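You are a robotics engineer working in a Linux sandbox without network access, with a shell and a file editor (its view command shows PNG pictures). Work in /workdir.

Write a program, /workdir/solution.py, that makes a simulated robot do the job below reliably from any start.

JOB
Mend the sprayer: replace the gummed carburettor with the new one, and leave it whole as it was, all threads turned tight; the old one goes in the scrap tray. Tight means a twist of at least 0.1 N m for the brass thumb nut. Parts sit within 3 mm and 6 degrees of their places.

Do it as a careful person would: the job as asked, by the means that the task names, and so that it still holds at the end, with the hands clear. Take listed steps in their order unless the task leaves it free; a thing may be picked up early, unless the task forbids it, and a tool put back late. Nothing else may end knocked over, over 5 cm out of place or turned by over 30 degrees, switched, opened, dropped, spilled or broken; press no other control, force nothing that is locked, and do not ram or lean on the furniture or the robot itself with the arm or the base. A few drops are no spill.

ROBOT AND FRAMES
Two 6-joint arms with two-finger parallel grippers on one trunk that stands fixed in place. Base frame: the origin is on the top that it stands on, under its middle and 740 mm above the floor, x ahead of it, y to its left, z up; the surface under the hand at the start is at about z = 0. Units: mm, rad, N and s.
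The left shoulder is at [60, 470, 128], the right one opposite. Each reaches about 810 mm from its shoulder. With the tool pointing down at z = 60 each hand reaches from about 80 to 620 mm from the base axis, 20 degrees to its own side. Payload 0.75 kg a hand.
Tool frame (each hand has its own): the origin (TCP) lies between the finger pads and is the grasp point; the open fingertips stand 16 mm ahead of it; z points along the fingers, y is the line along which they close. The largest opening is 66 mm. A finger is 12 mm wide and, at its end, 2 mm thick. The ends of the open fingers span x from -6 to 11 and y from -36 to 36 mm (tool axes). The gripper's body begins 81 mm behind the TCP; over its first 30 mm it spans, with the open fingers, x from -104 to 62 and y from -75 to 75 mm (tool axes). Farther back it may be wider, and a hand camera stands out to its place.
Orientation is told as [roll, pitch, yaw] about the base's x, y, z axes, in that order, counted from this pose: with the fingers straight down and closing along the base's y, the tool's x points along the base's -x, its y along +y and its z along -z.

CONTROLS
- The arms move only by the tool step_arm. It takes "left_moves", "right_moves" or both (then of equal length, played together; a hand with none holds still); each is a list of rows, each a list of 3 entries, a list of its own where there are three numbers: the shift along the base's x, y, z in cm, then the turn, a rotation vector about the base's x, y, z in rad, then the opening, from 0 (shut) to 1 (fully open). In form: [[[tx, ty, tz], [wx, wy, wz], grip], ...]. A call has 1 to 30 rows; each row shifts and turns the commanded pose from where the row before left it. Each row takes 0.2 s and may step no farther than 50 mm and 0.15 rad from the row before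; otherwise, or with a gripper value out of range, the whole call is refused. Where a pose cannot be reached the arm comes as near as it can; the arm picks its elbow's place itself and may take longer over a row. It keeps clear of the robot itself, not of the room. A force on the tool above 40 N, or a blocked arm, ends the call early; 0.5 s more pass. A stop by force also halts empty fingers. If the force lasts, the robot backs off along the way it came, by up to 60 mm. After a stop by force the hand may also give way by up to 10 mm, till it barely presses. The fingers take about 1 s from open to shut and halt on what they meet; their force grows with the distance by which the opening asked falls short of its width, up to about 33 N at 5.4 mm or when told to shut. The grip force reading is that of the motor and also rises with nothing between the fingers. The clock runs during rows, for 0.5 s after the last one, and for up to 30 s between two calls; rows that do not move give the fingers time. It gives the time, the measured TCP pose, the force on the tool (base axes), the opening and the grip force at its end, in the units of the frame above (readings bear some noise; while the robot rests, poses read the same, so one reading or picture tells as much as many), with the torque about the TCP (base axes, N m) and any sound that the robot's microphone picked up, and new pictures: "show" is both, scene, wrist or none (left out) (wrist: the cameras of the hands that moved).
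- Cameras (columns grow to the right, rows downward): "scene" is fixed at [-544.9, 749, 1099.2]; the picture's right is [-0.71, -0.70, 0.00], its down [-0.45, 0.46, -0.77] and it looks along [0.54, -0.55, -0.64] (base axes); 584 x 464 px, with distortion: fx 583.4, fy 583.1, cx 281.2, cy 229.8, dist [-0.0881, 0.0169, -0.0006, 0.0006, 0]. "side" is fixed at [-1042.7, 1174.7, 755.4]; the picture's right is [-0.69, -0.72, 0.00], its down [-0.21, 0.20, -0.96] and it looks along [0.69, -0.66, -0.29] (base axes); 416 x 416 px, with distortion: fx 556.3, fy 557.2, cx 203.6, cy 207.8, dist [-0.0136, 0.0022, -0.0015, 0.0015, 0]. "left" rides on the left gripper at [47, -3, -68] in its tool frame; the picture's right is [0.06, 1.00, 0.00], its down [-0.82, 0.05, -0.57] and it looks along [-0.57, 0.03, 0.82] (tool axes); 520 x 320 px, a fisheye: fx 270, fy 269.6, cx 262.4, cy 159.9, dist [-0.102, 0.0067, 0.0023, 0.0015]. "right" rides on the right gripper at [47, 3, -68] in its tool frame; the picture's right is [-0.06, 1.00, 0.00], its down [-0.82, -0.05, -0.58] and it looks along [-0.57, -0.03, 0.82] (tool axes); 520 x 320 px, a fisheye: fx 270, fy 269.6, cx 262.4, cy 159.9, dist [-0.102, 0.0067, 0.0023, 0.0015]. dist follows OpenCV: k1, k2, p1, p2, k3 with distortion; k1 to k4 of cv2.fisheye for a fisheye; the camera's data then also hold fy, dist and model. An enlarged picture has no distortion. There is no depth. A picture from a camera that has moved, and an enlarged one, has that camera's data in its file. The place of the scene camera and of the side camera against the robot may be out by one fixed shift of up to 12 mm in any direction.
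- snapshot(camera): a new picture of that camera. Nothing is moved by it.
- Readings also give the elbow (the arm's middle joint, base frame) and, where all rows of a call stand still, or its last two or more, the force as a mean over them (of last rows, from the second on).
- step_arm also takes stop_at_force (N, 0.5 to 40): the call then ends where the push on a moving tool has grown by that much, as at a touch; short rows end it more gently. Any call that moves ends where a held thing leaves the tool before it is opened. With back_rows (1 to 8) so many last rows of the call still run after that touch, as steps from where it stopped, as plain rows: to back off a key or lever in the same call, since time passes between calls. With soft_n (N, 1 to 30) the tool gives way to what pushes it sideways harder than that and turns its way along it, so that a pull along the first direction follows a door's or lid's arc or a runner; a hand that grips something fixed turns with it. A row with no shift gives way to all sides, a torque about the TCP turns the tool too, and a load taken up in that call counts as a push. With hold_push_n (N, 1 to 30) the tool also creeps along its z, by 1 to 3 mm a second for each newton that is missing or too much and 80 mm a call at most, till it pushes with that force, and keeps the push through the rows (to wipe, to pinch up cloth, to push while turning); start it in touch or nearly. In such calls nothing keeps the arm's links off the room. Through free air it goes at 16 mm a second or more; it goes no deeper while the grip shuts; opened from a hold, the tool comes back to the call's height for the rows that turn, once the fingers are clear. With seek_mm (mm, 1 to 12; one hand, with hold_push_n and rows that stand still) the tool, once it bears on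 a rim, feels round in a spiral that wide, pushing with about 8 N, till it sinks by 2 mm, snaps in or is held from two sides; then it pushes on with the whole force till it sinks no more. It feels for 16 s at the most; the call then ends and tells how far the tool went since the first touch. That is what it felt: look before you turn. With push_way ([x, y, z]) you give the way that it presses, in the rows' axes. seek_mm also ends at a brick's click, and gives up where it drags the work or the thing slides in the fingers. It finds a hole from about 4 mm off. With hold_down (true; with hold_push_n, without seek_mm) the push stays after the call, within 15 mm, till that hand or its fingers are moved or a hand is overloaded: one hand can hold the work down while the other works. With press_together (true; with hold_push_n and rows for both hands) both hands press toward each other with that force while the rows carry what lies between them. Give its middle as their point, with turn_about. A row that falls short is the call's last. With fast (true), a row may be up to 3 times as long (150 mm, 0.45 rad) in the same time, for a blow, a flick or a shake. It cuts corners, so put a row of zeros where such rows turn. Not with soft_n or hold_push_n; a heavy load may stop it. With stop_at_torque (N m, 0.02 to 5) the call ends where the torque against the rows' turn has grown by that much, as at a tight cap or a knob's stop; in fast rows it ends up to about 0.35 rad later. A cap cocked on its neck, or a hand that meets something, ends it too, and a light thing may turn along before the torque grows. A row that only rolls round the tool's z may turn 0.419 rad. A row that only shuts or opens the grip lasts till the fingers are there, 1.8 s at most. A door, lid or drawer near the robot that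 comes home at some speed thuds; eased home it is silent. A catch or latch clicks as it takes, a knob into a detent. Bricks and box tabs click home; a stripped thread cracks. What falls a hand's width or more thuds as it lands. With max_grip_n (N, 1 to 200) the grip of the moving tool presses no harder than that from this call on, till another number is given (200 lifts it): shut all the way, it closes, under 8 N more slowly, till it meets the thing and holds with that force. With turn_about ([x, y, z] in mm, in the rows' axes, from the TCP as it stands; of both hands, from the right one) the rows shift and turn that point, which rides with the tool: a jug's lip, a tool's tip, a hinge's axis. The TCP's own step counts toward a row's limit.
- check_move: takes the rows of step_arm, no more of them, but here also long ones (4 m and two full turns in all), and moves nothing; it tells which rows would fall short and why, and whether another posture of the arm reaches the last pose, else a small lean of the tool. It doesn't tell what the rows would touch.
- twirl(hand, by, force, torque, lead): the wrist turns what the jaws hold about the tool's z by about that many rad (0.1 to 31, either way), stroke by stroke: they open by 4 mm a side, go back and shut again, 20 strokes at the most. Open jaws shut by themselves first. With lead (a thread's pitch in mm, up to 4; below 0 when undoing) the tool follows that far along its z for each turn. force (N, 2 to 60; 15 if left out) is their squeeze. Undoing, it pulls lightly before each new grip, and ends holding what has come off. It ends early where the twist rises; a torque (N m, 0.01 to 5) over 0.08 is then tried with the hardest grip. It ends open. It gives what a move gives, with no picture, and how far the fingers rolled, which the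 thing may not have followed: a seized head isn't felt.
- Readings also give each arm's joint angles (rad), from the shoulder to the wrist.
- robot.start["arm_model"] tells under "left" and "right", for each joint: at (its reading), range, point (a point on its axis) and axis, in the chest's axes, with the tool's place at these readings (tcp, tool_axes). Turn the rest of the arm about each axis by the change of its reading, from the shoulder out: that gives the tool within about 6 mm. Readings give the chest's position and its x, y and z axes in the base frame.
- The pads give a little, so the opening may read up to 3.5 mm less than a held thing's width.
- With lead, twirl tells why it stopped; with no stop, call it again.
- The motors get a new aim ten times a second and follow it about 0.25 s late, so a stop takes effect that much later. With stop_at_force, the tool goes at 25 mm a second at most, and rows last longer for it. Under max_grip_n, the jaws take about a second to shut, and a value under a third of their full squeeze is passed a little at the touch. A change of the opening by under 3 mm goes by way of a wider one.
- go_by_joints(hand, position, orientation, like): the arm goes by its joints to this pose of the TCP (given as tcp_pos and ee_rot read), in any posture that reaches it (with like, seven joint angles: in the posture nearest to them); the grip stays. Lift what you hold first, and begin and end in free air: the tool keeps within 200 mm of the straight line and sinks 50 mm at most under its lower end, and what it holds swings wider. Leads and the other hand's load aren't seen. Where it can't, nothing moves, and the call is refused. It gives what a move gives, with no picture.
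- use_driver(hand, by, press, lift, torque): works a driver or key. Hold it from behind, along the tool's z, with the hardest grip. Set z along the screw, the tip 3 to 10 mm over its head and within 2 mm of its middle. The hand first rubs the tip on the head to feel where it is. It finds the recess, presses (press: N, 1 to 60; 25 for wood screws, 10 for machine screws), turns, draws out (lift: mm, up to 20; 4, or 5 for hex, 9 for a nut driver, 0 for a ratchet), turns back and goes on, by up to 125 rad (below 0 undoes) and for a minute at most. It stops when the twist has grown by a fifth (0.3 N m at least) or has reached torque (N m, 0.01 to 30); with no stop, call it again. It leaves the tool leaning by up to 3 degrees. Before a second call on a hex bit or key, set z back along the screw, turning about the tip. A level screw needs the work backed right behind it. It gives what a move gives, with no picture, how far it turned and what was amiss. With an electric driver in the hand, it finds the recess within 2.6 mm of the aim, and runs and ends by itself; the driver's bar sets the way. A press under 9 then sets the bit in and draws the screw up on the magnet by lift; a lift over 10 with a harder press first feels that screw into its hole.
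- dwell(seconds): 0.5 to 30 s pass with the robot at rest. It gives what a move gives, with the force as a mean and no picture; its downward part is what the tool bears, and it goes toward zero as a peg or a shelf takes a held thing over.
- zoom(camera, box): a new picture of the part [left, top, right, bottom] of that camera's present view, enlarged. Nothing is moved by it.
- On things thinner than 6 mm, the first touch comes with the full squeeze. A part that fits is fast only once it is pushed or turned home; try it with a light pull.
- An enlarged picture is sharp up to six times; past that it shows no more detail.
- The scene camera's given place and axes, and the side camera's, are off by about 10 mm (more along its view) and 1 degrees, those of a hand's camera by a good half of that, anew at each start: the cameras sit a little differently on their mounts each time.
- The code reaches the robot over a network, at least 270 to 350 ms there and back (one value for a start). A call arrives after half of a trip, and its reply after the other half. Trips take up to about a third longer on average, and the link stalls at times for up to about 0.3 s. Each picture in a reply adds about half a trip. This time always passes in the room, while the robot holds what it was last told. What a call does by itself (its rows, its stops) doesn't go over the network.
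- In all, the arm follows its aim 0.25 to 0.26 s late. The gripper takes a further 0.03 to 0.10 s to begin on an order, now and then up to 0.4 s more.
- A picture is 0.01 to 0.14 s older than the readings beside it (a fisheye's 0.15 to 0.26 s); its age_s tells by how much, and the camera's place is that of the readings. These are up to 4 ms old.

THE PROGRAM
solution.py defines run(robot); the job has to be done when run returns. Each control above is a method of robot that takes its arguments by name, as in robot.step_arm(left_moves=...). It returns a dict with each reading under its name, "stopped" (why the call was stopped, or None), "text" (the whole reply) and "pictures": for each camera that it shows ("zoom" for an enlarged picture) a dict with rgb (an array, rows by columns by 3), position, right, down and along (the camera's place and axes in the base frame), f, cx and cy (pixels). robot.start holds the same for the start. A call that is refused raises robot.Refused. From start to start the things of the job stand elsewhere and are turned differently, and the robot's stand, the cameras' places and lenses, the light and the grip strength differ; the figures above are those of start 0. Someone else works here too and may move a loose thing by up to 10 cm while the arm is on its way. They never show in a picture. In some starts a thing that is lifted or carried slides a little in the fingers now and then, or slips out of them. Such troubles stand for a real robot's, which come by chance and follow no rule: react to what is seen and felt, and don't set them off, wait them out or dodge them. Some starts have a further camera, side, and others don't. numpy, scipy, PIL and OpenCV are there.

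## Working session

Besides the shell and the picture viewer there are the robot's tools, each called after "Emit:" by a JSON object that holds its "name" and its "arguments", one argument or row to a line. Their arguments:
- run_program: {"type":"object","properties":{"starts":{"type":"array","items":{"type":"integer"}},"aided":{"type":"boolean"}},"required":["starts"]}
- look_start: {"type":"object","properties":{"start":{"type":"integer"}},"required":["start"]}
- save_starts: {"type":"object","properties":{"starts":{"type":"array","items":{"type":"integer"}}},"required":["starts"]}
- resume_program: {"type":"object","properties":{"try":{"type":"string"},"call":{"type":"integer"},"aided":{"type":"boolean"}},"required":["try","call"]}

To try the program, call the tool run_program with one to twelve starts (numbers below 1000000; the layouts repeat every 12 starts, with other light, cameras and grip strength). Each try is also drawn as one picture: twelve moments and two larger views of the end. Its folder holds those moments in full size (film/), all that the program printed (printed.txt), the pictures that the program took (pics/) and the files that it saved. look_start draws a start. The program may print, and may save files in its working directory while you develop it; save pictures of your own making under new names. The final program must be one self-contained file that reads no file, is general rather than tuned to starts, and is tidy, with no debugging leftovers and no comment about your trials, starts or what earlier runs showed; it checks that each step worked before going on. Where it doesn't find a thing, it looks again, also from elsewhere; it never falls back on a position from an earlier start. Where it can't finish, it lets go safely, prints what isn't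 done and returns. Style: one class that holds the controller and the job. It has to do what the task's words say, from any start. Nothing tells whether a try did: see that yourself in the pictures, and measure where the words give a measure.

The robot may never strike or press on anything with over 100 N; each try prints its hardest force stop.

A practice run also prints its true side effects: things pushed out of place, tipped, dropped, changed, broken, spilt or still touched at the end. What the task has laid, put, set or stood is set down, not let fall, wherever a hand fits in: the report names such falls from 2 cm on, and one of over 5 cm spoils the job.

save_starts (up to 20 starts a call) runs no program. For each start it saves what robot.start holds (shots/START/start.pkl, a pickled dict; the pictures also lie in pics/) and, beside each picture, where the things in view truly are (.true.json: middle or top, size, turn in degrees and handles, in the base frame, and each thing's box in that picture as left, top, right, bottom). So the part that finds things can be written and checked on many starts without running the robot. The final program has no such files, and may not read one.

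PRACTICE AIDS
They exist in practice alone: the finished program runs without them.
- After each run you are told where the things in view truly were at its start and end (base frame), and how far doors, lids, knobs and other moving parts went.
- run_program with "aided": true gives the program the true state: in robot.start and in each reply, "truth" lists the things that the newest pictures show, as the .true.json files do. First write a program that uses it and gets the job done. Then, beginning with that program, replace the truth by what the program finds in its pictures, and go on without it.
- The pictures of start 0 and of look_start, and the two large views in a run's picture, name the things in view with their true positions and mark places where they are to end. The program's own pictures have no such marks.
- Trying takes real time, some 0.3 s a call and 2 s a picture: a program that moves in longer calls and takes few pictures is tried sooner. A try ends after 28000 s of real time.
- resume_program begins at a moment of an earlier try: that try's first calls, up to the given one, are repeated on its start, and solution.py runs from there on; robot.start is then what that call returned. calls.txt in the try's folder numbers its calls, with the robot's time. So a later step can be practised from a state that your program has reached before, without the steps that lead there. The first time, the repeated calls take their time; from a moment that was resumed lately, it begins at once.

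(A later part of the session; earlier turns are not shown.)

```bash
cd /workdir; sed -n 520,1000p prog.py
```

```text
    finger = FINGER + [0, opening / 2, 0, 0]
    balls = np.r_[finger, finger * [1, -1, 1, 1], PALM]
    elbow = shoulder(hand) + rz(SIDE[hand] * q[0]) @ ry(q[1] + CRANK)[:, 2] * UPPER
    forearm = np.linspace(carry(T, (0, 0, -HAND)), elbow, 12)
    return np.r_[carry(T, balls[:, :3]), forearm], np.r_[balls[:, 3], [30] * 12]


ROBOT = [box(-38, 38, -38, 38, 0, 32, 10), box(-15, 15, -15, 15, 0, 70, 20),
         box(0, 0, 0, 0, 0, 510, 24, pose((0, 0, 75), ry(-0.319)))]
ROBOT += [box(0, 120, y - 60, y + 60, 0, top, margin) for y in (-470, 470) for top, margin in ((0, 45), (150, 18))]


# ---------------------------------------------------------------- the things; each frame lies in the thing's underside

STUD = 22.0
CARB_Z, HOUSING_Z, FOAM_Z, COVER_Z, NUT_Z, STUD_TIP = 142.0, 172.0, 175.5, 184.0, 204.0, 213.0
THREAD, TRAY_FLOOR = 6.0, 4.0


def holes(r):
    return [circle(r, (x, 0)) for x in (-STUD, STUD)]


def tub(height, floor, marks):
    """A half of the air filter, open side up; only its floor, which has the marks, hides anything."""
    base = prism(rounded(76, 56, 7.5), 0, floor, "bottom", marks)
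    rims = [trace(rim, height, 2.0) for rim in (rounded(76, 56, 7.5), rounded(70, 50, 4.5))]
    base.lines = np.concatenate([base.lines] + rims)
    return [base]


NUT = [prism(circle(9.6), 3, 14.6, "top side", step=1.5)]
NUT_WITH_COLLAR = [prism(circle(9.8), 0, 11.6, step=1.5),
                   prism(circle(6.8), 11.6, 15, "top side", marks=[circle(2.7)], step=1.5)]
SLOTS = [rounded(3, 30, 1.45, (x, 0)) for x in (-8.1, -2.7, 2.7, 8.1)]
COVER = [prism(rounded(76, 56, 7.5), 0, 20, marks=SLOTS + holes(3.35))]
FOAM = [prism(rounded(66, 46, 4.2), 0, 21, "top side", marks=holes(4.4))]
HOUSING = [prism(rounded(66, 46, 4.2), 3.5, 24.5, "top side", marks=holes(4.4), play=1.8),
           prism(rounded(76, 56, 7.5), 0, 12)]
CARB = [prism(rounded(57, 31.9, 5.8), 0, 30, marks=holes(3.35) + [circle(7.5)], step=1.5),
        prism(rounded(31, 4, 0.1, (0, -18)), 2, 28, ""), prism(circle(8.5, (0, -25)), 7, 23, "")]
FLANGE = [prism(rounded(60, 36, 7), CARB_Z - 8, CARB_Z, "top", marks=[circle(7.5)], step=1.5)]

ENGINE = [box(*sides, 0, top) for *sides, top in (
    (-88, 94, -51, 92, 10), (33, 63, -46, 122, 143), (63, 76, 0, 80, 118), (-75, 35, -5, 92, 122),
    (-44, 34, -66, 0, 106), (-12, 62, -88, -45, 85), (-30, 30, -18, 18, CARB_Z), (-25, 25, -3, 3, NUT_Z))]
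ENGINE += [box(x - 3, x + 3, -3, 3, NUT_Z, STUD_TIP) for x in (-STUD, STUD)]
ENGINE_FAR = [("brass", 212, hole, 0, 0.5) for hole in holes(9)] + [
    ("dark", 195, patch(-36, 36, -26, 26), 0, 1), ("dark", 80, patch(-70, 30, 10, 85), 0, 1),
    ("red", 80, patch(-40, 30, -62, -20), 0, 1.5), ("red", 80, patch(-70, 63, 20, 110), 0, -0.7),
    ("other", 70, patch(-70, 63, -60, 100), 0, 1)]
ENGINE_TOP = [("brass", 217, hole, 6, 1) for hole in holes(9.5)] + [("other", 204, patch(-38, 38, -28, 28), 0, 0.5)]
COWL = [("red", 106, patch(-40, 30, -62, -30), 0, 1)]


def grasps(width, tips, yaws, leans=(0,), shifts=(0,), handy=False, back=3.0):
    """Ways to take a part, with the fingertips that high and shifted along it; a handy one also serves to fit it."""
    return [SimpleNamespace(T=downward(x, 0, tips, yaw) @ pose(R=ry(lean)) @ pose((-back, 0, -TIPS)),
                            width=width, jaws=min(width + 22, JAWS), handy=handy, then=None)
            for x in shifts for lean in leans for yaw in yaws]


def tipping(width, at, yaws, form, frame):
    """Ways to take a part aslant at a point; put down aslant the other way, it rests in the form with that frame."""
    grasp = grasps(width, -3.5, [0], handy=True)[0]
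    return [SimpleNamespace(**{**vars(grasp), "T": turn @ pose(at, ry(0.7)) @ grasp.T, "then": (form, turn @ frame)})
            for turn in (level(0, 0, 0, yaw) for yaw in yaws)]


def nut_forms():
    """The ways in which a nut can rest: upright, on its side with its cap toward +x, and upside down.

    A form's stances are the poses from which its outline is tried.
    """
    to_side, to_upright = pose((-9.3, 0, 6), ry(np.pi / 2)), pose((-9, 0, 9.3), ry(np.pi / 2))
    upright = dict(shape=NUT, turns=[0.0], stances=[pose()], height=15,
                   grasps=grasps(18.3, 4, angles(12), handy=True, back=1) + grasps(18.3, 5, angles(12), (0.4, -0.4)))
    side = dict(shape=moved(NUT_WITH_COLLAR, inv(to_side)), turns=angles(24), height=19,
                stances=[level(0, 0, 0, turn) for turn in angles(24)],
                grasps=tipping(18.3, (0, 0, 9), [0], upright, to_upright) + grasps(18.3, 5, angles(2), (0, 0.4, -0.4)))
    upturned = dict(upright, shape=moved(NUT, level(0, 0, -3)),
                    grasps=tipping(18.3, (0, 0, 9), angles(12), side, to_side)
                    + grasps(18.3, 4, angles(12), (0, 0.4, -0.4)))
    return upright, side, upturned


UPRIGHT, ON_SIDE, UPTURNED = nut_forms()


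def shows_bore(view, T):
    """Whether a nut that stands at T in the camera's frame has its dark bore on top."""
    rings = [carry(T, trace(circle(r), 15, 1)[None, :, :3]) for r in (5.5, 1.2)]
    face, bore = (np.median(sample(view.tone[..., 2], project(view, ring))) for ring in rings)
    return face - bore > 0.5


def make_nut(x):
    return SimpleNamespace(
        name="thumb nut", kind="nut", at="engine", seat=level(x, 0, NUT_Z), boxes=[box(-3, 3, -3, 3, 7, 8, 7)],
        pattern=[("brass", 14, circle(9.5), 8, 1), ("part", 10, circle(11), 10, 1)],
        fallen=False, forms=[UPRIGHT, ON_SIDE], **UPRIGHT)


def flat_form(shape, height, width, tips, pattern):
    """A part of the air filter that lies flat, or leans on something; tips is how high the fingers end."""
    return dict(shape=shape, height=height, pattern=pattern, boxes=[box(-33, 33, -23, 23, 5, height - 5, 5)],
                stances=[pose()] + [pose((0, 0, 8), rz(a) @ rx(0.2) @ rz(-a)) for a in angles(4)],
                grasps=grasps(width, tips, angles(2), handy=True)
                + grasps(width, tips + 2.5, angles(2), (0, 0.3, -0.3, 0.55, -0.55), (0, 18, -18)))


def make_shell(name, at, seat, hollow, forms):
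    """A part of the air filter; hollow is how high its holes begin."""
    return SimpleNamespace(name=name, kind="shell", at=at, seat=level(0, 0, seat), hollow=hollow,
                           turns=angles(18, np.pi), fallen=False, forms=forms, **forms[0])


def make_cover():
    """The cover can rest upright, on its end with its top toward +x, and upside down."""
    to_end, to_upright = pose((-38, 0, 10), ry(np.pi / 2)), pose((-10, 0, 38), ry(np.pi / 2))
    pattern = [("part", 17, patch(-38, 38, -28, 28), 14, 1), ("brass", 20, patch(-30, 30, -20, 20), 0, -0.3)]
    upright = flat_form(COVER, 20, 55.4, 4.5, pattern)
    end = dict(shape=moved(COVER, to_upright), height=76, boxes=placed(to_upright, upright["boxes"]),
               stances=[pose()], grasps=tipping(55.4, (0, 0, 60), [0], upright, to_upright))
    upturned = dict(upright, shape=tub(20, 2, SLOTS + holes(3.35)),
                    grasps=tipping(55.4, (22, 0, 10), angles(2), end, to_end) + upright["grasps"][2:])
    return make_shell("filter cover", "engine", COVER_Z, 12.5, [upright, end, upturned])


def make_housing():
    pattern = [("part", 16, patch(-38, 38, -28, 28), 14, 0.5), ("brass", 23, patch(-33, 33, -23, 23), 12, 1)]
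    return make_shell("filter housing", "engine", HOUSING_Z, 0, [flat_form(HOUSING, 24.5, 55.4, 1, pattern)])


def make_foam():
    pattern = [("brass", 23, patch(-33, 33, -23, 23), 12, 1)]
    return make_shell("filter foam", "housing", FOAM_Z, 0, [flat_form(FOAM, 21, 45.4, 11, pattern)])


EMPTY_HOUSING = flat_form(tub(12, 3.5, holes(3.35) + [circle(7.5)]), 12, 55.4, 1,
                          [("part", 10, patch(-38, 38, -28, 28), 14, 1)])


def make_carb(name, at, bulb):
    return SimpleNamespace(
        name=name, kind="carb", at=at, seat=level(0, 0, CARB_Z), shape=CARB, turns=angles(36), fallen=False, forms=[],
        height=30, hollow=0, boxes=[box(-24, 24, -14, 19, 5, 25, 5), box(-2, 2, -26, -20, 13, 17, 7)],
        pattern=[("part", 26, patch(-28, 28, -18, 19), 16, 1), (bulb, 18, circle(6.5, (0, -27)), 0, 0.4)],
        grasps=grasps(56.3, 12, (np.pi / 2, -np.pi / 2), (0, 0.2, -0.2, 0.4, -0.4), handy=True)
        + grasps(56.3, 14, (np.pi / 2, -np.pi / 2), (0.6, -0.6)))


def make_tray():
    return SimpleNamespace(
        name="scrap tray", kind="tray", at="lost", turns=angles(24, np.pi), height=24, forms=[],
        pattern=[("red", 20, patch(-70, 70, -60, 60), 16, 1)],
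        boxes=[box(x - 2, x + 2, -60, 60, 0, 24) for x in (-68, 68)]
        + [box(-70, 70, y - 2, y + 2, 0, 24) for y in (-58, 58)])


def make_leaflet():
    def strip(colour, x0, x1, z, weight):
        return colour, z, patch(x0, x1, 0.728 * z - 108, 0.728 * z - 84), 0, weight

    face = [strip("other", -210, 210, 25, 1)] + [strip("print", -210, 210, z, 0.7) for z in (80, 160, 230)]
    ends = [strip("print", x - 16, x + 16, z, -0.25) for z in (20, 120, 220) for x in (-232, 232)]
    edges = [("other", 0, patch(-210, 210, -122, -100), 0, -1.5), ("print", 265, patch(-210, 210, 110, 140), 0, -1)]
    return SimpleNamespace(
        name="leaflet", kind="leaflet", at="lost", turns=angles(72), pattern=face + ends + edges,
        boxes=[box(-210, 210, 0, 0, 0, 328, 12, pose((0, -96, 0), rx(-0.63))), box(-210, 210, 40, 96, 0, 200, 12)])


ROOM = 18.0
HOVER = 100.0
STROKE = 5.6
NUT_GRIP = 30.0
TIGHT = 0.16
# How far, along and about its own axes, a thing may be from where it is expected.
FIXED, LEVEL, ASLANT = np.zeros(6), np.array([4, 4, 0, 0, 0, 0.12]), np.array([4, 4, 3, 0.1, 0.1, 0.12])


class Mechanic:
    """Drives both arms through the job.

    The arms' readings are off by millimetres and degrees, so each picture of a known shape also updates a belief
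    about those errors and about the engine's place; all poses here are true poses under that belief.
    A thing is at the "engine", "loose" (T in the base frame), in a hand (T in the tool's frame),
    in the "tray", or "lost" (T is where it was last). The foam rides in the "housing" unless that has had a fall.
    """

    def __init__(self, robot):
        self.robot = robot
        self.now = robot.start
        self.grip = {hand: 1.0 for hand in SIDE}
        self.told = {hand: DOWN for hand in SIDE}
        self.mount, self.tints, self.glimpses = {}, {}, {}
        self.edge = {hand: FOOT for hand in SIDE}
        self.belief = np.zeros(33)
        self.spread = sigmas(*ARM_SPREAD, *ARM_SPREAD, 0, 0, 0)
        self.main = None
        self.hold = {}
        self.slack = SLACK
        self.troubled = self.spilt = False
        self.overview, self.taken, self.mistaken, self.missed = [], [], [], []
        self.nuts = [make_nut(-STUD), make_nut(STUD)]
        self.cover, self.foam, self.housing = make_cover(), make_foam(), make_housing()
        self.old = make_carb("gummed carburettor", "engine", "part")
        self.new = make_carb("new carburettor", "lost", "orange")
        self.tray, self.leaflet = make_tray(), make_leaflet()
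        self.parts = [self.old, self.new, self.housing, self.foam, self.cover, *self.nuts]
        self.things = self.parts + [self.tray, self.leaflet]

    # ------------------------------------------------------------ the job

    def jobs(self):
        first, second = self.nuts
        return [("find the sprayer", self.survey),
                ("take off the first nut", self.park, first),
                ("take off the second nut", self.park, second),
                ("take off the filter cover", self.park, self.cover),
                ("take off the filter housing", self.park, self.housing),
                ("put the gummed carburettor in the scrap tray", self.scrap, self.old),
                ("fit the new carburettor", self.slide_on, self.new),
                ("refit the filter housing", self.slide_on, self.housing),
                ("refit the filter foam", self.refit_foam),
                ("refit the filter cover", self.slide_on, self.cover),
                ("tighten the first nut", self.screw_on, first),
                ("tighten the second nut", self.screw_on, second)]

    def work(self):
        jobs = self.jobs()
        while jobs and self.persist(*jobs[0]):
            jobs.pop(0)
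        for hand in SIDE:
            self.persist(f"clear the {hand} hand", self.clear, hand)
        print("Not done: " + "; ".join(job[0] for job in jobs) if jobs else "The sprayer is mended.")

    def persist(self, what, step, *things):
        for _ in range(8):
            try:
                if self.troubled:
                    self.troubled = False
                    self.recover()
                step(*things)
                return True
            except (RuntimeError, self.robot.Refused) as trouble:
                self.troubled = True
                print(f"Trying to {what}: {trouble}")
        return False

    def recover(self):
        """Opens each hand that has no part firmly in it, and lifts the hands clear."""
        for hand in SIDE:
            part = self.load(hand)
            if part and not self.holds(hand):
                self.lose(part)
            if not self.load(hand):
                self.play(hand, [min(max(self.opening(hand) + 14, 36), JAWS)], max_grip_n=200)
            here = self.tool(hand)
            self.rise(hand, 280 if apart(here, self.engine()) < 50 else 140)

    def clear(self, hand):
        part = self.load(hand)
        if part:
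            self.set_down(part, self.free_spot(part))
        self.rest(hand)

    def park(self, part):
        if part.at == "engine":
            self.take_off(part)
        else:
            self.fetch(self.main, part)
        self.set_down(part, self.free_spot(part))

    def scrap(self, part):
        for _ in range(4):
            if self.tray.at == "lost":
                self.seek(self.tray)
            rooms = {hand: self.tray_spot(hand, part, inv(part.grasps[0].T))[0] for hand in SIDE}
            hand = self.main if rooms[self.main] > 0.6 * ROOM else max(SIDE, key=rooms.get)
            self.fetch(hand, part, "tray")
            if part.at == "tray":
                return
            spot = self.tray_spot(hand, part, part.T)[1]
            self.travel(hand, self.hover(hand, spot @ inv(part.T)))
            if self.stays(self.tray, self.look(hand)):
                self.set_down(part, spot)
                if part.at == "tray":
                    return
        raise RuntimeError("the scrap tray is not where it was")

    def slide_on(self, part):
        """Lowers a part with two holes over the studs till it rests on its seat."""
        hand = self.main
        self.fetch(hand, part, "engine")
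        if part.at == "engine":
            return
        self.travel(hand, self.engine(250) @ inv(part.T))
        entry = STUD_TIP - part.hollow
        for shift in ((0, 0), (0, 0), (0, 1.5), (0, -1.5), (1.5, 0), (-1.5, 0)):
            self.check_hold(part)
            self.line_up(hand, self.engine(entry) @ pose((*shift, 0)) @ inv(part.T), 0.6)
            if self.lower(part, entry - 12, touch=False) < 6:
                self.lower(part, part.seat[2, 3], 10)
                self.check_hold(part)
                if self.height(part) < part.seat[2, 3] + 4:
                    break
            self.play(hand, steps((0, 0, STUD_TIP + 24 - self.height(part)), pace=5))
        else:
            self.set_down(part, self.free_spot(part))
            raise RuntimeError(f"the {part.name} does not go over the studs")
        self.release(part, "engine")
        self.rise(hand, 250)
        if not self.inspect(hand):
            part.at = "lost"
            raise RuntimeError(f"the {part.name} is not seen on its seat")

    def refit_foam(self):
        if self.foam.at != "housing":
            self.slide_on(self.foam)

    def screw_on(self, nut):
        hand = self.main
        self.fetch(hand, nut, "engine")
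        if nut.at == hand:
            self.start_thread(nut)
        for _ in range(3):
            self.run_down(nut)
            if self.tighten(nut):
                break
        else:
            raise RuntimeError("the nut does not get tight")
        self.rise(hand, 260)
        if not self.confirms(lambda: self.inspect(hand) and self.sits(nut)):
            raise RuntimeError("the nut is not down on the cover")

    # ------------------------------------------------------------ nuts

    def wound(self, T, way):
        """The tool's pose over the part at T with the wrist wound back for a stroke in (1) or out (-1)."""
        hand = self.main
        out = T[:2, 3] - shoulder(hand)[:2]
        return downward(*T[:3, 3], np.arctan2(out[1], out[0]) + way * STROKE / 2)

    def over_nut(self, nut, way, risen=0.0):
        return self.wound(raised(self.engine() @ nut.seat, 21 + risen), way) @ pose((-1, 0, 0))

    def roll(self, hand, angle, pace=0.41):
        n = int(abs(angle) / pace) + 1
        return [(np.zeros(3), self.told[hand][:, 2] * angle / n)] * n

    def wind_back(self, nut, way):
        """Lets go of the nut and winds the wrist back for the next stroke, centred again if it has rolled aside."""
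        hand = self.main
        here, stud = self.tool(hand), self.engine() @ nut.seat
        if apart(here, stud) > 3.5:
            self.play(hand, [30])
            self.aim(hand, downward(*stud[:2, 3], here[2, 3], heading(here)), 1.2, 4)
        angle = -way * STROKE / 2 - SIDE[hand] * joints(hand, self.reading(hand))[5]
        self.play(hand, [30] + self.roll(hand, angle))

    def comes_off(self):
        """Pulls lightly on the held nut; where it stays, the hand goes back."""
        hand = self.main
        z = self.tool(hand)[2, 3]
        for pull in (10, 4):
            self.play(hand, steps((0, 0, pull), pace=4))
        if self.tool(hand)[2, 3] > z + 4.5:
            return True
        self.play(hand, steps((0, 0, -14), pace=4))
        return False

    def unscrew(self, nut):
        hand = self.main
        for stroke in range(12):
            self.grasp(hand, nut.grasps[0])
            self.play(hand, self.roll(hand, -STROKE))
            if stroke >= 5 and self.comes_off():
                return
            self.wind_back(nut, -1)
            if stroke == 3:
                self.aim(hand, self.over_nut(nut, -1, 3.5), 0.8)
        raise RuntimeError("the nut does not come off")

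    def start_thread(self, nut):
        hand = self.main
        stud = self.engine() @ nut.seat
        self.travel(hand, self.wound(raised(stud, 66), 1))
        for _ in range(3):
            self.check_hold(nut)
            if not self.ready(nut):
                raise RuntimeError("the nut has shifted in the fingers")
            self.inspect(hand)
            stud = self.engine() @ nut.seat
            self.line_up(hand, self.wound(raised(stud, STUD_TIP - NUT_Z), 1) @ pose(-nut.T[:3, 3]), 0.5)
            self.lower(nut, NUT_Z + THREAD, 6)
            self.play(hand, self.roll(hand, STROKE))
            if not self.comes_off():
                nut.at = "engine"
                return
            self.rise(hand, 260)
            self.play(hand, self.roll(hand, -STROKE))
        self.set_down(nut, self.free_spot(nut))
        raise RuntimeError("the nut does not take the thread")

    def run_down(self, nut):
        """Turns the nut in till the twist grows, at half the pace where it may seat."""
        hand = self.main
        if apart(self.tool(hand), self.engine() @ nut.seat) > 5 or self.tool(hand)[2, 3] > NUT_Z + 35:
            self.reach_for(nut, lambda: self.over_nut(nut, 1, 2))
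        for stroke in range(8):
            self.wind_back(nut, 1)
            if stroke in (1, 4):
                self.aim(hand, self.over_nut(nut, 1, 2.5), 0.8, 2)
            self.grasp(hand, nut.grasps[0], NUT_GRIP)
            if self.play(hand, self.roll(hand, STROKE, 0.41 if 0 < stroke < 4 else 0.2), stop_at_torque=0.12):
                return

    def tighten(self, nut):
        """Turns the seated nut on in small steps; tells whether the twist gets TIGHT above the wrist's friction."""
        hand = self.main

        def step():
            self.play(hand, self.roll(hand, 0.06))
            return self.now[hand + "_ft_torque"][2]

        self.wind_back(nut, 1)
        self.aim(hand, self.over_nut(nut, 1, 2), 0.8, 2)
        idle = np.mean([step() for _ in range(5)][1:])
        self.grasp(hand, nut.grasps[0], NUT_GRIP)
        firm = 0
        for _ in range(16):
            firm += step() - idle > TIGHT
            if firm == 3:
                break
        self.play(hand, [36])
        return firm == 3

    # ------------------------------------------------------------ taking and putting

    def load(self, hand):
        return next((part for part in self.parts if part.at == hand), None)

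    def holds(self, hand, within=5):
        return abs(self.opening(hand) - self.hold[hand].width) < within and self.now[hand + "_grip_force"] > 5

    def ready(self, part):
        """Whether the part is held so that it can be fitted."""
        grasp = self.hold[part.at]
        straight = np.linalg.norm(part.T[:2, 3] - [1, 0]) < 2.5 and -part.T[2, 2] > np.cos(0.1)
        return self.serves(part, grasp) and not grasp.then and (straight or part.kind != "nut")

    def height(self, part):
        return (self.tool(part.at) @ part.T)[2, 3]

    def stack(self):
        """The parts that are on the studs under the nuts, from the lowest up."""
        return [part for part in self.parts if part.at == "engine" and part.kind != "nut"]

    def top(self):
        return max([CARB_Z] + [part.seat[2, 3] + part.height for part in self.stack()])

    def in_tray(self, T, margin=0):
        return (abs(carry(inv(self.tray.T), T[:3, 3])[:2]) + margin < (66, 56)).all()

    def lying(self, part, T):
        """The part's level pose on what is under T: the engine's top, the tray's floor or the bench."""
        on_top = T[2, 3] > HOVER and (abs(carry(inv(self.engine()), T[:3, 3])[:2]) < (42, 32)).all()
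        floor = self.top() if on_top else TRAY_FLOOR * (self.tray.at == "loose" and self.in_tray(T))
        return level(*T[:2, 3], floor, yaw_of(T) if len(part.turns) > 1 else 0)

    def lose(self, part):
        part.at, part.T, part.fallen = "lost", self.lying(part, self.tool(part.at) @ part.T), True

    def fetch(self, hand, part, end=None):
        """Gets the part into that hand, ready to be fitted, unless it turns up at its end.

        Where it lies awkwardly, either hand first moves it to a better place or tips it over.
        """
        enough = 0.5 * ROOM
        for _ in range(28):
```

```bash
cd /workdir; sed -n 1000,1370p prog.py
```

```text
        for _ in range(28):
            if part.at == end or (part.at == hand and self.ready(part)):
                return
            if part is self.housing and self.spilt:
                self.park(self.foam)
                self.spilt = False
            elif part.at == "lost":
                self.seek(part)
            elif part.at in SIDE:
                tipped = part.grasps[0].then or self.hold[part.at].then
                self.set_down(part, self.free_spot(part, part.at if tipped else hand))
                enough = 0
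            elif part.at == "engine":
                self.take_off(part)
            else:
                takers = SIDE if part.grasps[0].then else [hand]
                ways = [(*self.best_grasp(h, part, part.T, serving=True), h) for h in takers]
                if max(way[0] for way in ways) < enough:
                    ways += [(*self.best_grasp(h, part, part.T), h) for h in (hand, OTHER[hand])]
                room, grasp, taker = max(ways, key=lambda way: way[0])
                try:
                    self.pick_up(part, room, grasp, taker)
                except RuntimeError:
                    self.missed.append((taker, grasp))
                    raise
        raise RuntimeError(f"the {part.name} cannot be got hold of")

    def grasp(self, hand, grasp, force=200):
        self.hold[hand] = grasp
        self.play(hand, [0], max_grip_n=force)
        if not self.holds(hand, 3):
            raise RuntimeError(f"the fingers close to {self.opening(hand):.0f} mm instead of {grasp.width:.0f}")

    def release(self, part, at):
        hand = part.at
        part.at, part.T = at, self.lying(part, self.tool(hand) @ part.T)
        self.play(hand, [self.hold[hand].jaws])

    def check_hold(self, part):
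        """Measures how the part lies midway between the fingers: it can slide along them and turn about their line."""
        hand = part.at
        if not self.holds(hand):
            raise RuntimeError(f"the {part.name} has left the fingers")
        view = self.look(hand, load=False)
        part.T[1, 3] = 0
        A = np.array([untwist(inv(part.T) @ twist(e) @ part.T) for e in np.eye(6) * 1e-4]).T / 1e-4
        spread = A @ sigmas(2.5, 0.3, 2.5, 0.015, 0.05, 0.02) @ A.T
        shape, rated = part.shape, []
        for sunk in (0,) if part.kind == "nut" else (0, 5, 10, 15):
            expected = inv(self.eye(hand)) @ part.T @ pose((0, 0, -sunk))
            found = best_fit(view, [expected] + slide(view, expected, shape, 24), shape, expected, spread)
            rated.append((worth(found) - 0.004 * sunk, found))
        best = max(rated, key=lambda r: r[0])[1]
        if best.score > 0.45:
            part.T = self.eye(hand) @ best.T

    def reach_for(self, part, goal):
        """Brings the open fingers round a part on the engine; goal() is the tool's pose by the newest belief."""
        hand = self.main
        self.grip[hand] = part.grasps[0].jaws / JAWS
        self.travel(hand, raised(goal(), 262 - goal()[2, 3]))
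        if not self.confirms(lambda: self.inspect(hand)):
            raise RuntimeError("the engine's top does not look as expected")
        self.close_in(hand, part, goal())

    def close_in(self, hand, part, goal, up=UP):
        self.go(hand, raised(goal, part.height + 8, up))
        self.aim(hand, raised(goal, part.height, up), 0.8, 4)
        self.right_up(hand, goal, 8)
        left = between(goal, self.tool(hand))[0] @ up
        for short in (4, 0, 0, 0):
            self.play(hand, steps((short - left) * up, pace=3), stop_at_force=12)
            before, left = left, between(goal, self.tool(hand))[0] @ up
            if left < 1.5 or (not short and 0.5 * before < left < 4):
                return
        raise RuntimeError(f"the fingers are held up over the {part.name}")

    def take_off(self, part):
        hand = self.main
        if part.kind == "nut":
            self.reach_for(part, lambda: self.over_nut(part, -1))
            self.unscrew(part)
            part.at, part.T = hand, pose((0, 0, 18), DOWN)
        else:
            grasp = min(part.grasps[:2], key=lambda g: abs(joints(hand, self.engine(NUT_Z) @ g.T)[5]))
            self.reach_for(part, lambda: self.engine() @ part.seat @ grasp.T)
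            self.grasp(hand, grasp)
            part.at, part.T = hand, inv(self.tool(hand)) @ self.engine() @ part.seat
        self.lift(part)

    def lift(self, part):
        """Lifts a part that has just been grasped, slowly till it is clear of the studs or of its neighbours."""
        hand = part.at
        part.fallen = bool(self.hold[hand].then)
        if self.height(part) > HOVER:
            self.play(hand, steps((0, 0, STUD_TIP + 12 - self.height(part)), pace=5))
            self.rise(hand, 246 + part.T[2, 3])
        else:
            self.rise(hand, self.tool(hand)[2, 3] + 24, 8)
            self.rise(hand, HOVER)
        self.check_hold(part)

    def pick_up(self, part, room, grasp, hand):
        """Takes a loose part; where it lies otherwise than thought, it only notes that."""
        if room < -8:
            part.at = "lost"
            self.mistaken.append(part.T)
            raise RuntimeError(f"there is no room for a hand at the {part.name}")
        self.grip[hand] = grasp.jaws / JAWS
        self.travel(hand, self.hover(hand, part.T @ grasp.T))
        before, shape = part.T, part.shape
        if not self.recognise(part, self.look(hand), before):
            return self.mistaken.append(before)
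        if part.shape is not shape or apart(part.T, before) > 15 or abs(wrap(yaw_of(part.T) - yaw_of(before))) > 0.3:
            return
        self.go(hand, raised(part.T @ grasp.T, part.height + 14))
        if not self.measure(part, self.look(hand)):
            return self.rise(hand, part.T[2, 3] + HOVER + 30)
        self.close_in(hand, part, part.T @ grasp.T, part.T[:3, 2])
        self.grasp(hand, grasp)
        self.mistaken, self.missed = [], []
        part.at, part.T = hand, inv(self.tool(hand)) @ part.T
        if grasp.then:
            vars(part).update(grasp.then[0])
            part.T = part.T @ grasp.then[1]
        self.lift(part)

    def set_down(self, part, spot):
        hand = part.at
        self.travel(hand, self.hover(hand, spot @ inv(part.T)))
        self.check_hold(part)
        self.go(hand, raised(spot, 42) @ inv(part.T))
        self.aim(hand, raised(spot, 36) @ inv(part.T), 2.5, 6)
        self.right_up(hand, spot @ inv(part.T), 10)
        if self.lower(part, spot[2, 3] + max(TIPS - part.T[2, 3], 0)) > 6:
            self.check_hold(part)
        if min(self.height(part), self.tool(hand)[2, 3] - TIPS) > spot[2, 3] + 7.5:
            self.taken.append(spot)
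            if part is self.old:
                self.tray.at = "lost"
            raise RuntimeError(f"something is in the way under the {part.name}")
        self.release(part, "loose")
        self.rise(hand, HOVER + 20)
        if part is self.old:
            self.note_scrapped(hand)

    def note_scrapped(self, hand):
        """Looks whether the old carburettor lies in the tray."""
        if self.in_tray(self.old.T, 14) and not self.stays(self.tray, self.look(hand)):
            self.seek(self.tray)
        if self.in_tray(self.old.T, 14):
            self.old.at = "tray"

    def lower(self, part, z, force=7, touch=True):
        """Lowers a held part to the height z, and on till it bears; tells how far above z it has stopped."""
        hand = part.at
        for _ in range(4):
            before = self.height(part)
            if touch and before > z + 12:
                self.play(hand, steps((0, 0, z + 7 - before), pace=4), stop_at_force=12)
            if not touch or self.height(part) < z + 12:
                self.play(hand, steps((0, 0, z - self.height(part) - 14 * touch), pace=1.3), stop_at_force=force)
            if self.height(part) < z + 2 or self.height(part) > before - 1:
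                break
        return self.height(part) - z

    # ------------------------------------------------------------ choosing grasps, spots and ways

    def others(self, but):
        """The other things whose places are known, each with its pose."""
        return [(thing, thing.T if thing.at == "loose" else self.engine() @ thing.seat)
                for thing in self.things if thing.at in ("engine", "loose") and thing is not but]

    def obstacles(self, but=None, floor=0.0):
        """Boxes round all that is known to stand higher than the floor."""
        if self.main is None:
            return ROBOT
        boxes = ROBOT + placed(self.engine(), ENGINE)
        boxes += [b for thing, T in self.others(but) for b in placed(T, thing.boxes)]
        return [b for b in boxes if skin(b, 2)[:, 2].max() > floor + 1]

    def reaches(self, hand, T, slack=0.0):
        q = joints(hand, T)
        q = q - joint_error(q, self.errors(hand))
        return bool((q > LEAST + slack).all() and (q < MOST - slack).all())

    def eased(self, hand, T):
        """T, leant about the TCP as far as it takes to keep the upper arm off a wall at the bench's end."""
        x, y = unit(T[:2, 3] - shoulder(hand)[:2])
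        leant = T
        for _ in range(40):
            if overhang(joints(hand, leant)) < self.edge[hand]:
                break
            leant = pose(T[:3, 3], twist((0, 0, 0, -0.02 * y, 0.02 * x, 0))[:3, :3] @ leant[:3, :3])
        return leant

    def ceiling(self, hand, T, z):
        """T raised to the height z, or as near to it as the arm gets with ease."""
        while z > T[2, 3] and not self.reaches(hand, self.eased(hand, raised(T, z - T[2, 3])), self.slack):
            z -= 6
        return self.eased(hand, raised(T, max(z - T[2, 3], 0)))

    def hover(self, hand, T):
        return self.ceiling(hand, T, T[2, 3] + HOVER)

    def rooms(self, hand, poses, boxes, opening, load=()):
        """At each pose of the tool, the least gap between the boxes and the arm with the boxes that it carries."""
        held = np.concatenate([np.zeros((0, 3))] + [skin(b) for b in load])
        balls = [arm_balls(hand, T, opening, joints(hand, T)) for T in poses]
        P = np.concatenate([np.r_[centres, carry(T, held)] for T, (centres, _) in zip(poses, balls)])
        gaps = np.minimum(distance(boxes, P), self.edge[hand] + 15 + SIDE[hand] * P[:, 1])
        return (gaps.reshape(len(poses), -1) - np.r_[balls[0][1], np.zeros(len(held))]).min(1)

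    def shaft(self, hand, T, boxes, opening, load=()):
        """The room on the way straight down to T."""
        poses = [T] + [self.eased(hand, raised(T, dz)) for dz in (25, 50, 80)]
        if overhang(joints(hand, T)) > self.edge[hand] + 5 or not all(self.reaches(hand, T) for T in poses):
            return -999.0
        return self.rooms(hand, poses, boxes, opening, load).min()

    def serves(self, part, grasp):
        """Whether the part can be fitted the right way round with that grasp."""
        any_way = part.kind == "nut" or part is self.old or bool(grasp.then)
        return grasp.handy and (any_way or self.reaches(self.main, self.engine(250) @ grasp.T))

    def best_grasp(self, hand, part, T, serving=False):
        """The room that the best grasp of the part at T leaves, and that grasp; one that has failed counts less."""
        boxes, here = self.obstacles(part, T[2, 3]), joints(hand, self.reading(hand))[5]
        rated = [(-np.inf, -999.0, None)]
        for grasp in part.grasps:
            if not serving or self.serves(part, grasp):
                room = min(self.shaft(hand, T @ grasp.T, boxes, grasp.jaws), ROOM)
                room -= 5 * sum(h == hand and g is grasp for h, g in self.missed)
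                bother = 16 * np.arccos(-grasp.T[2, 2]) + 0.3 * abs(joints(hand, T @ grasp.T)[5] - here)
                bother += 0.1 * abs(grasp.T[0, 3]) + 3 * max(6 - room, 0)
                rated.append((room - bother, room, grasp))
        return max(rated, key=lambda r: r[0])[1:]

    def tray_spot(self, hand, part, held):
        """The room at the best place in the tray for a part held like that, and that place."""
        boxes = self.obstacles(part)
        rated = []
        for x, y in ((0, 0), (14, 0), (-14, 0), (0, 8), (0, -8)):
            for turn in angles(12):
                spot = self.tray.T @ level(x, y, TRAY_FLOOR, turn)
                tool = spot @ inv(held)
                room = min(self.shaft(hand, tool, boxes, JAWS, placed(held, part.boxes)), ROOM)
                bother = 0.2 * np.hypot(x, y) + 0.5 * abs(joints(hand, tool)[5] - joints(hand, self.reading(hand))[5])
                rated.append((room - bother, room, spot))
        return max(rated, key=lambda r: r[0])[1:]

    def free_spot(self, part, taker=None):
        """A bare piece of the bench with room to put the held part down, and for the taker to pick it up."""
        hand = part.at
        boxes, held = self.obstacles(), placed(part.T, part.boxes)
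        xy = ground(self.engine()[:2, 3], 330, 5)
        other = plan(self.overview, "other", xy, 0)
        size = 2 * int(max(np.linalg.norm(skin(b)[:, :2], axis=1).max() for b in part.boxes) / 5) + 5
        bare, foreign, around = (cv2.blur(np.float32(cells), (n, n), borderType=cv2.BORDER_CONSTANT)[::3, ::3].ravel()
                                 for cells, n in ((other < 0, size), (other > 0.5, size), (other > 0.5, size + 16)))
        xy = xy[::3, ::3].reshape(-1, 2)
        cost = 0.6 * np.linalg.norm(xy - self.engine()[:2, 3], axis=1) + 400 * (1 - bare) + 1500 * around
        cost += 1e4 * ((bare < 0.5) | (foreign > 0.06) | (xy[:, 0] < 2.5 * size - 40))
        for h in {hand, taker or hand}:
            reach = np.linalg.norm(xy - shoulder(h)[:2], axis=1)
            cost += abs(reach - np.clip(reach, 260, 400)) + 1e4 * ((reach > 580) | (reach < 180))
        near = [(thing.T, 115 if thing is self.tray else 70) for thing in self.things[:-1] if thing.at == "loose"]
        for T, least in near + [(T, 70) for T in self.taken]:
            gap = np.linalg.norm(xy - T[:2, 3], axis=1) - least
            cost += np.maximum(50 - gap, 0) * 2 + 1e4 * (gap < 0)
        here = joints(hand, self.reading(hand))[5]
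        best = (0.0, None)
        for i in np.argsort(cost)[:min((cost < 1e4).sum(), 120)]:
            spots = [level(*xy[i], 0, turn) for turn in angles(12)]
            for spot in sorted(spots, key=lambda S: abs(joints(hand, S @ inv(part.T))[5] - here)):
                room = self.shaft(hand, spot @ inv(part.T), boxes, self.hold[hand].jaws, held)
                if taker and room > best[0]:
                    room = min(room, self.best_grasp(taker, part, spot, serving=True)[0])
                if room > best[0]:
                    best = (room, spot)
                if room >= (ROOM if taker else 2.5 * ROOM):
                    return spot
        if best[1] is None:
            raise RuntimeError(f"there is no free place for the {part.name}")
        return best[1]

    def way(self, hand, start, goal, cruise, turn, bow):
        """Tool poses that go up to the cruising height, across in an arc that bows sideways, and down to the goal."""
        leans = [rotvec(rz(-heading(T)) @ T[:3, :3] @ DOWN) for T in (start, goal)]
        d = goal[:3, 3] - start[:3, 3]
        aside = bow * unit(np.array([-d[1], d[0], 0]))
        poses = [start]
        for s in np.linspace(0, 1, int(max((np.linalg.norm(d) + 2 * abs(bow)) / 27, abs(turn) / 0.135)) + 2):
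            lean = Rotation.from_rotvec(leans[0] * (1 - s) + leans[1] * s).as_matrix()
            T = pose(start[:3, 3] + s * d + np.sin(np.pi * s) * aside, rz(heading(start) + s * turn) @ lean @ DOWN)
            low = raised(T, min(start[2, 3], goal[2, 3], 110) - T[2, 3])
            poses.append(self.ceiling(hand, low, max(T[2, 3], cruise)))
        return poses + [goal]

    def travel(self, hand, goal):
        """Takes the hand to the goal by the lowest way that leaves room, with the other hand out of the way."""
        if apart(self.tool(OTHER[hand]), self.home(OTHER[hand])) > 40:
            self.rest(OTHER[hand])
        self.follow(hand, goal)

    def follow(self, hand, goal):
        start, part = self.tool(hand), self.load(hand)
        boxes, held = self.obstacles(), placed(part.T, part.boxes) if part else ()
        opening = max(self.opening(hand), self.grip[hand] * JAWS)
        first, last = self.rooms(hand, [start, goal], boxes, opening, held)
        a, b = joints(hand, start), joints(hand, goal)
        turn = SIDE[hand] * (b[0] - a[0] - b[5] + a[5])
        turn += wrap(heading(goal) - heading(start) - turn)
        best = (-999.0, None)
        for bow, cruise in product((0, 60, -60, 130, -130), (0, 150, 210, 280, 330)):
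            poses = self.way(hand, start, goal, cruise, turn, bow)
            rooms = self.rooms(hand, poses, boxes, opening, held)
            if rooms.min() > min(first, last, 5) - 3 and all(self.reaches(hand, T) for T in poses[2:-1]):
                needs = [min(1.3 * ROOM, first + 0.2 * apart(T, start), last + 0.2 * apart(T, goal)) for T in poses]
                best = max(best, ((rooms - needs).min(), poses), key=lambda r: r[0])
                if best[0] > -3:
                    break
        if best[1] is None:
            raise RuntimeError("there is no free way for the hand")
        read = [self.as_read(hand, T) for T in best[1]]
        self.play(hand, [step for A, B in zip(read, read[1:]) if np.linalg.norm(A - B) > 1e-3
                         for step in steps(*between(A, B), pace=32)])

    @staticmethod
    def home(hand):
        return downward(300, -410 * SIDE[hand], 325)

    def rest(self, hand):
        self.follow(hand, self.home(hand))

    # ------------------------------------------------------------ moving

    def play(self, hand, moves, **options):
        """Plays shifts and turns, or, for a plain number, sets the jaws; tells whether an asked-for stop ended it."""
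        for i in range(0, len(moves), 30):
            rows, told = [], self.told[hand]
            for move in moves[i:i + 30]:
                if np.isscalar(move):
                    self.grip[hand], move = move / JAWS, np.zeros((2, 3))
                rows.append([(move[0] / 10).tolist(), move[1].tolist(), float(self.grip[hand])])
                told = Rotation.from_rotvec(move[1]).as_matrix() @ told
            self.now = self.robot.step_arm(**{hand + "_moves": rows}, **options)
            stopped = self.now["stopped"]
            if "out of reach" in self.now["text"]:
                stopped, self.slack = "the arm cannot follow", self.slack + SLACK / 2
            felt = bool(stopped) and "stop_at_force" in options and "changed by" in stopped
            self.told[hand] = told if felt or not stopped else self.reading(hand)[:3, :3]
            if felt or (stopped and "stop_at_torque" in options and "torque" in stopped):
                return True
            if stopped and "upper arm" in stopped:
                self.edge[hand] = overhang(joints(hand, self.tool(hand))) - 15
            if stopped:
                raise RuntimeError(stopped)
        return False

    def gap(self, hand, T):
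        return between(self.reading(hand), self.as_read(hand, self.eased(hand, T)))

    def go(self, hand, T):
        self.play(hand, steps(*self.gap(hand, T), pace=18))

    def rise(self, hand, z, pace=25):
        here = self.tool(hand)
        lift, turn = between(here, self.ceiling(hand, here, z))
        if lift[2] > 3:
            self.play(hand, steps(lift, turn, pace))
```

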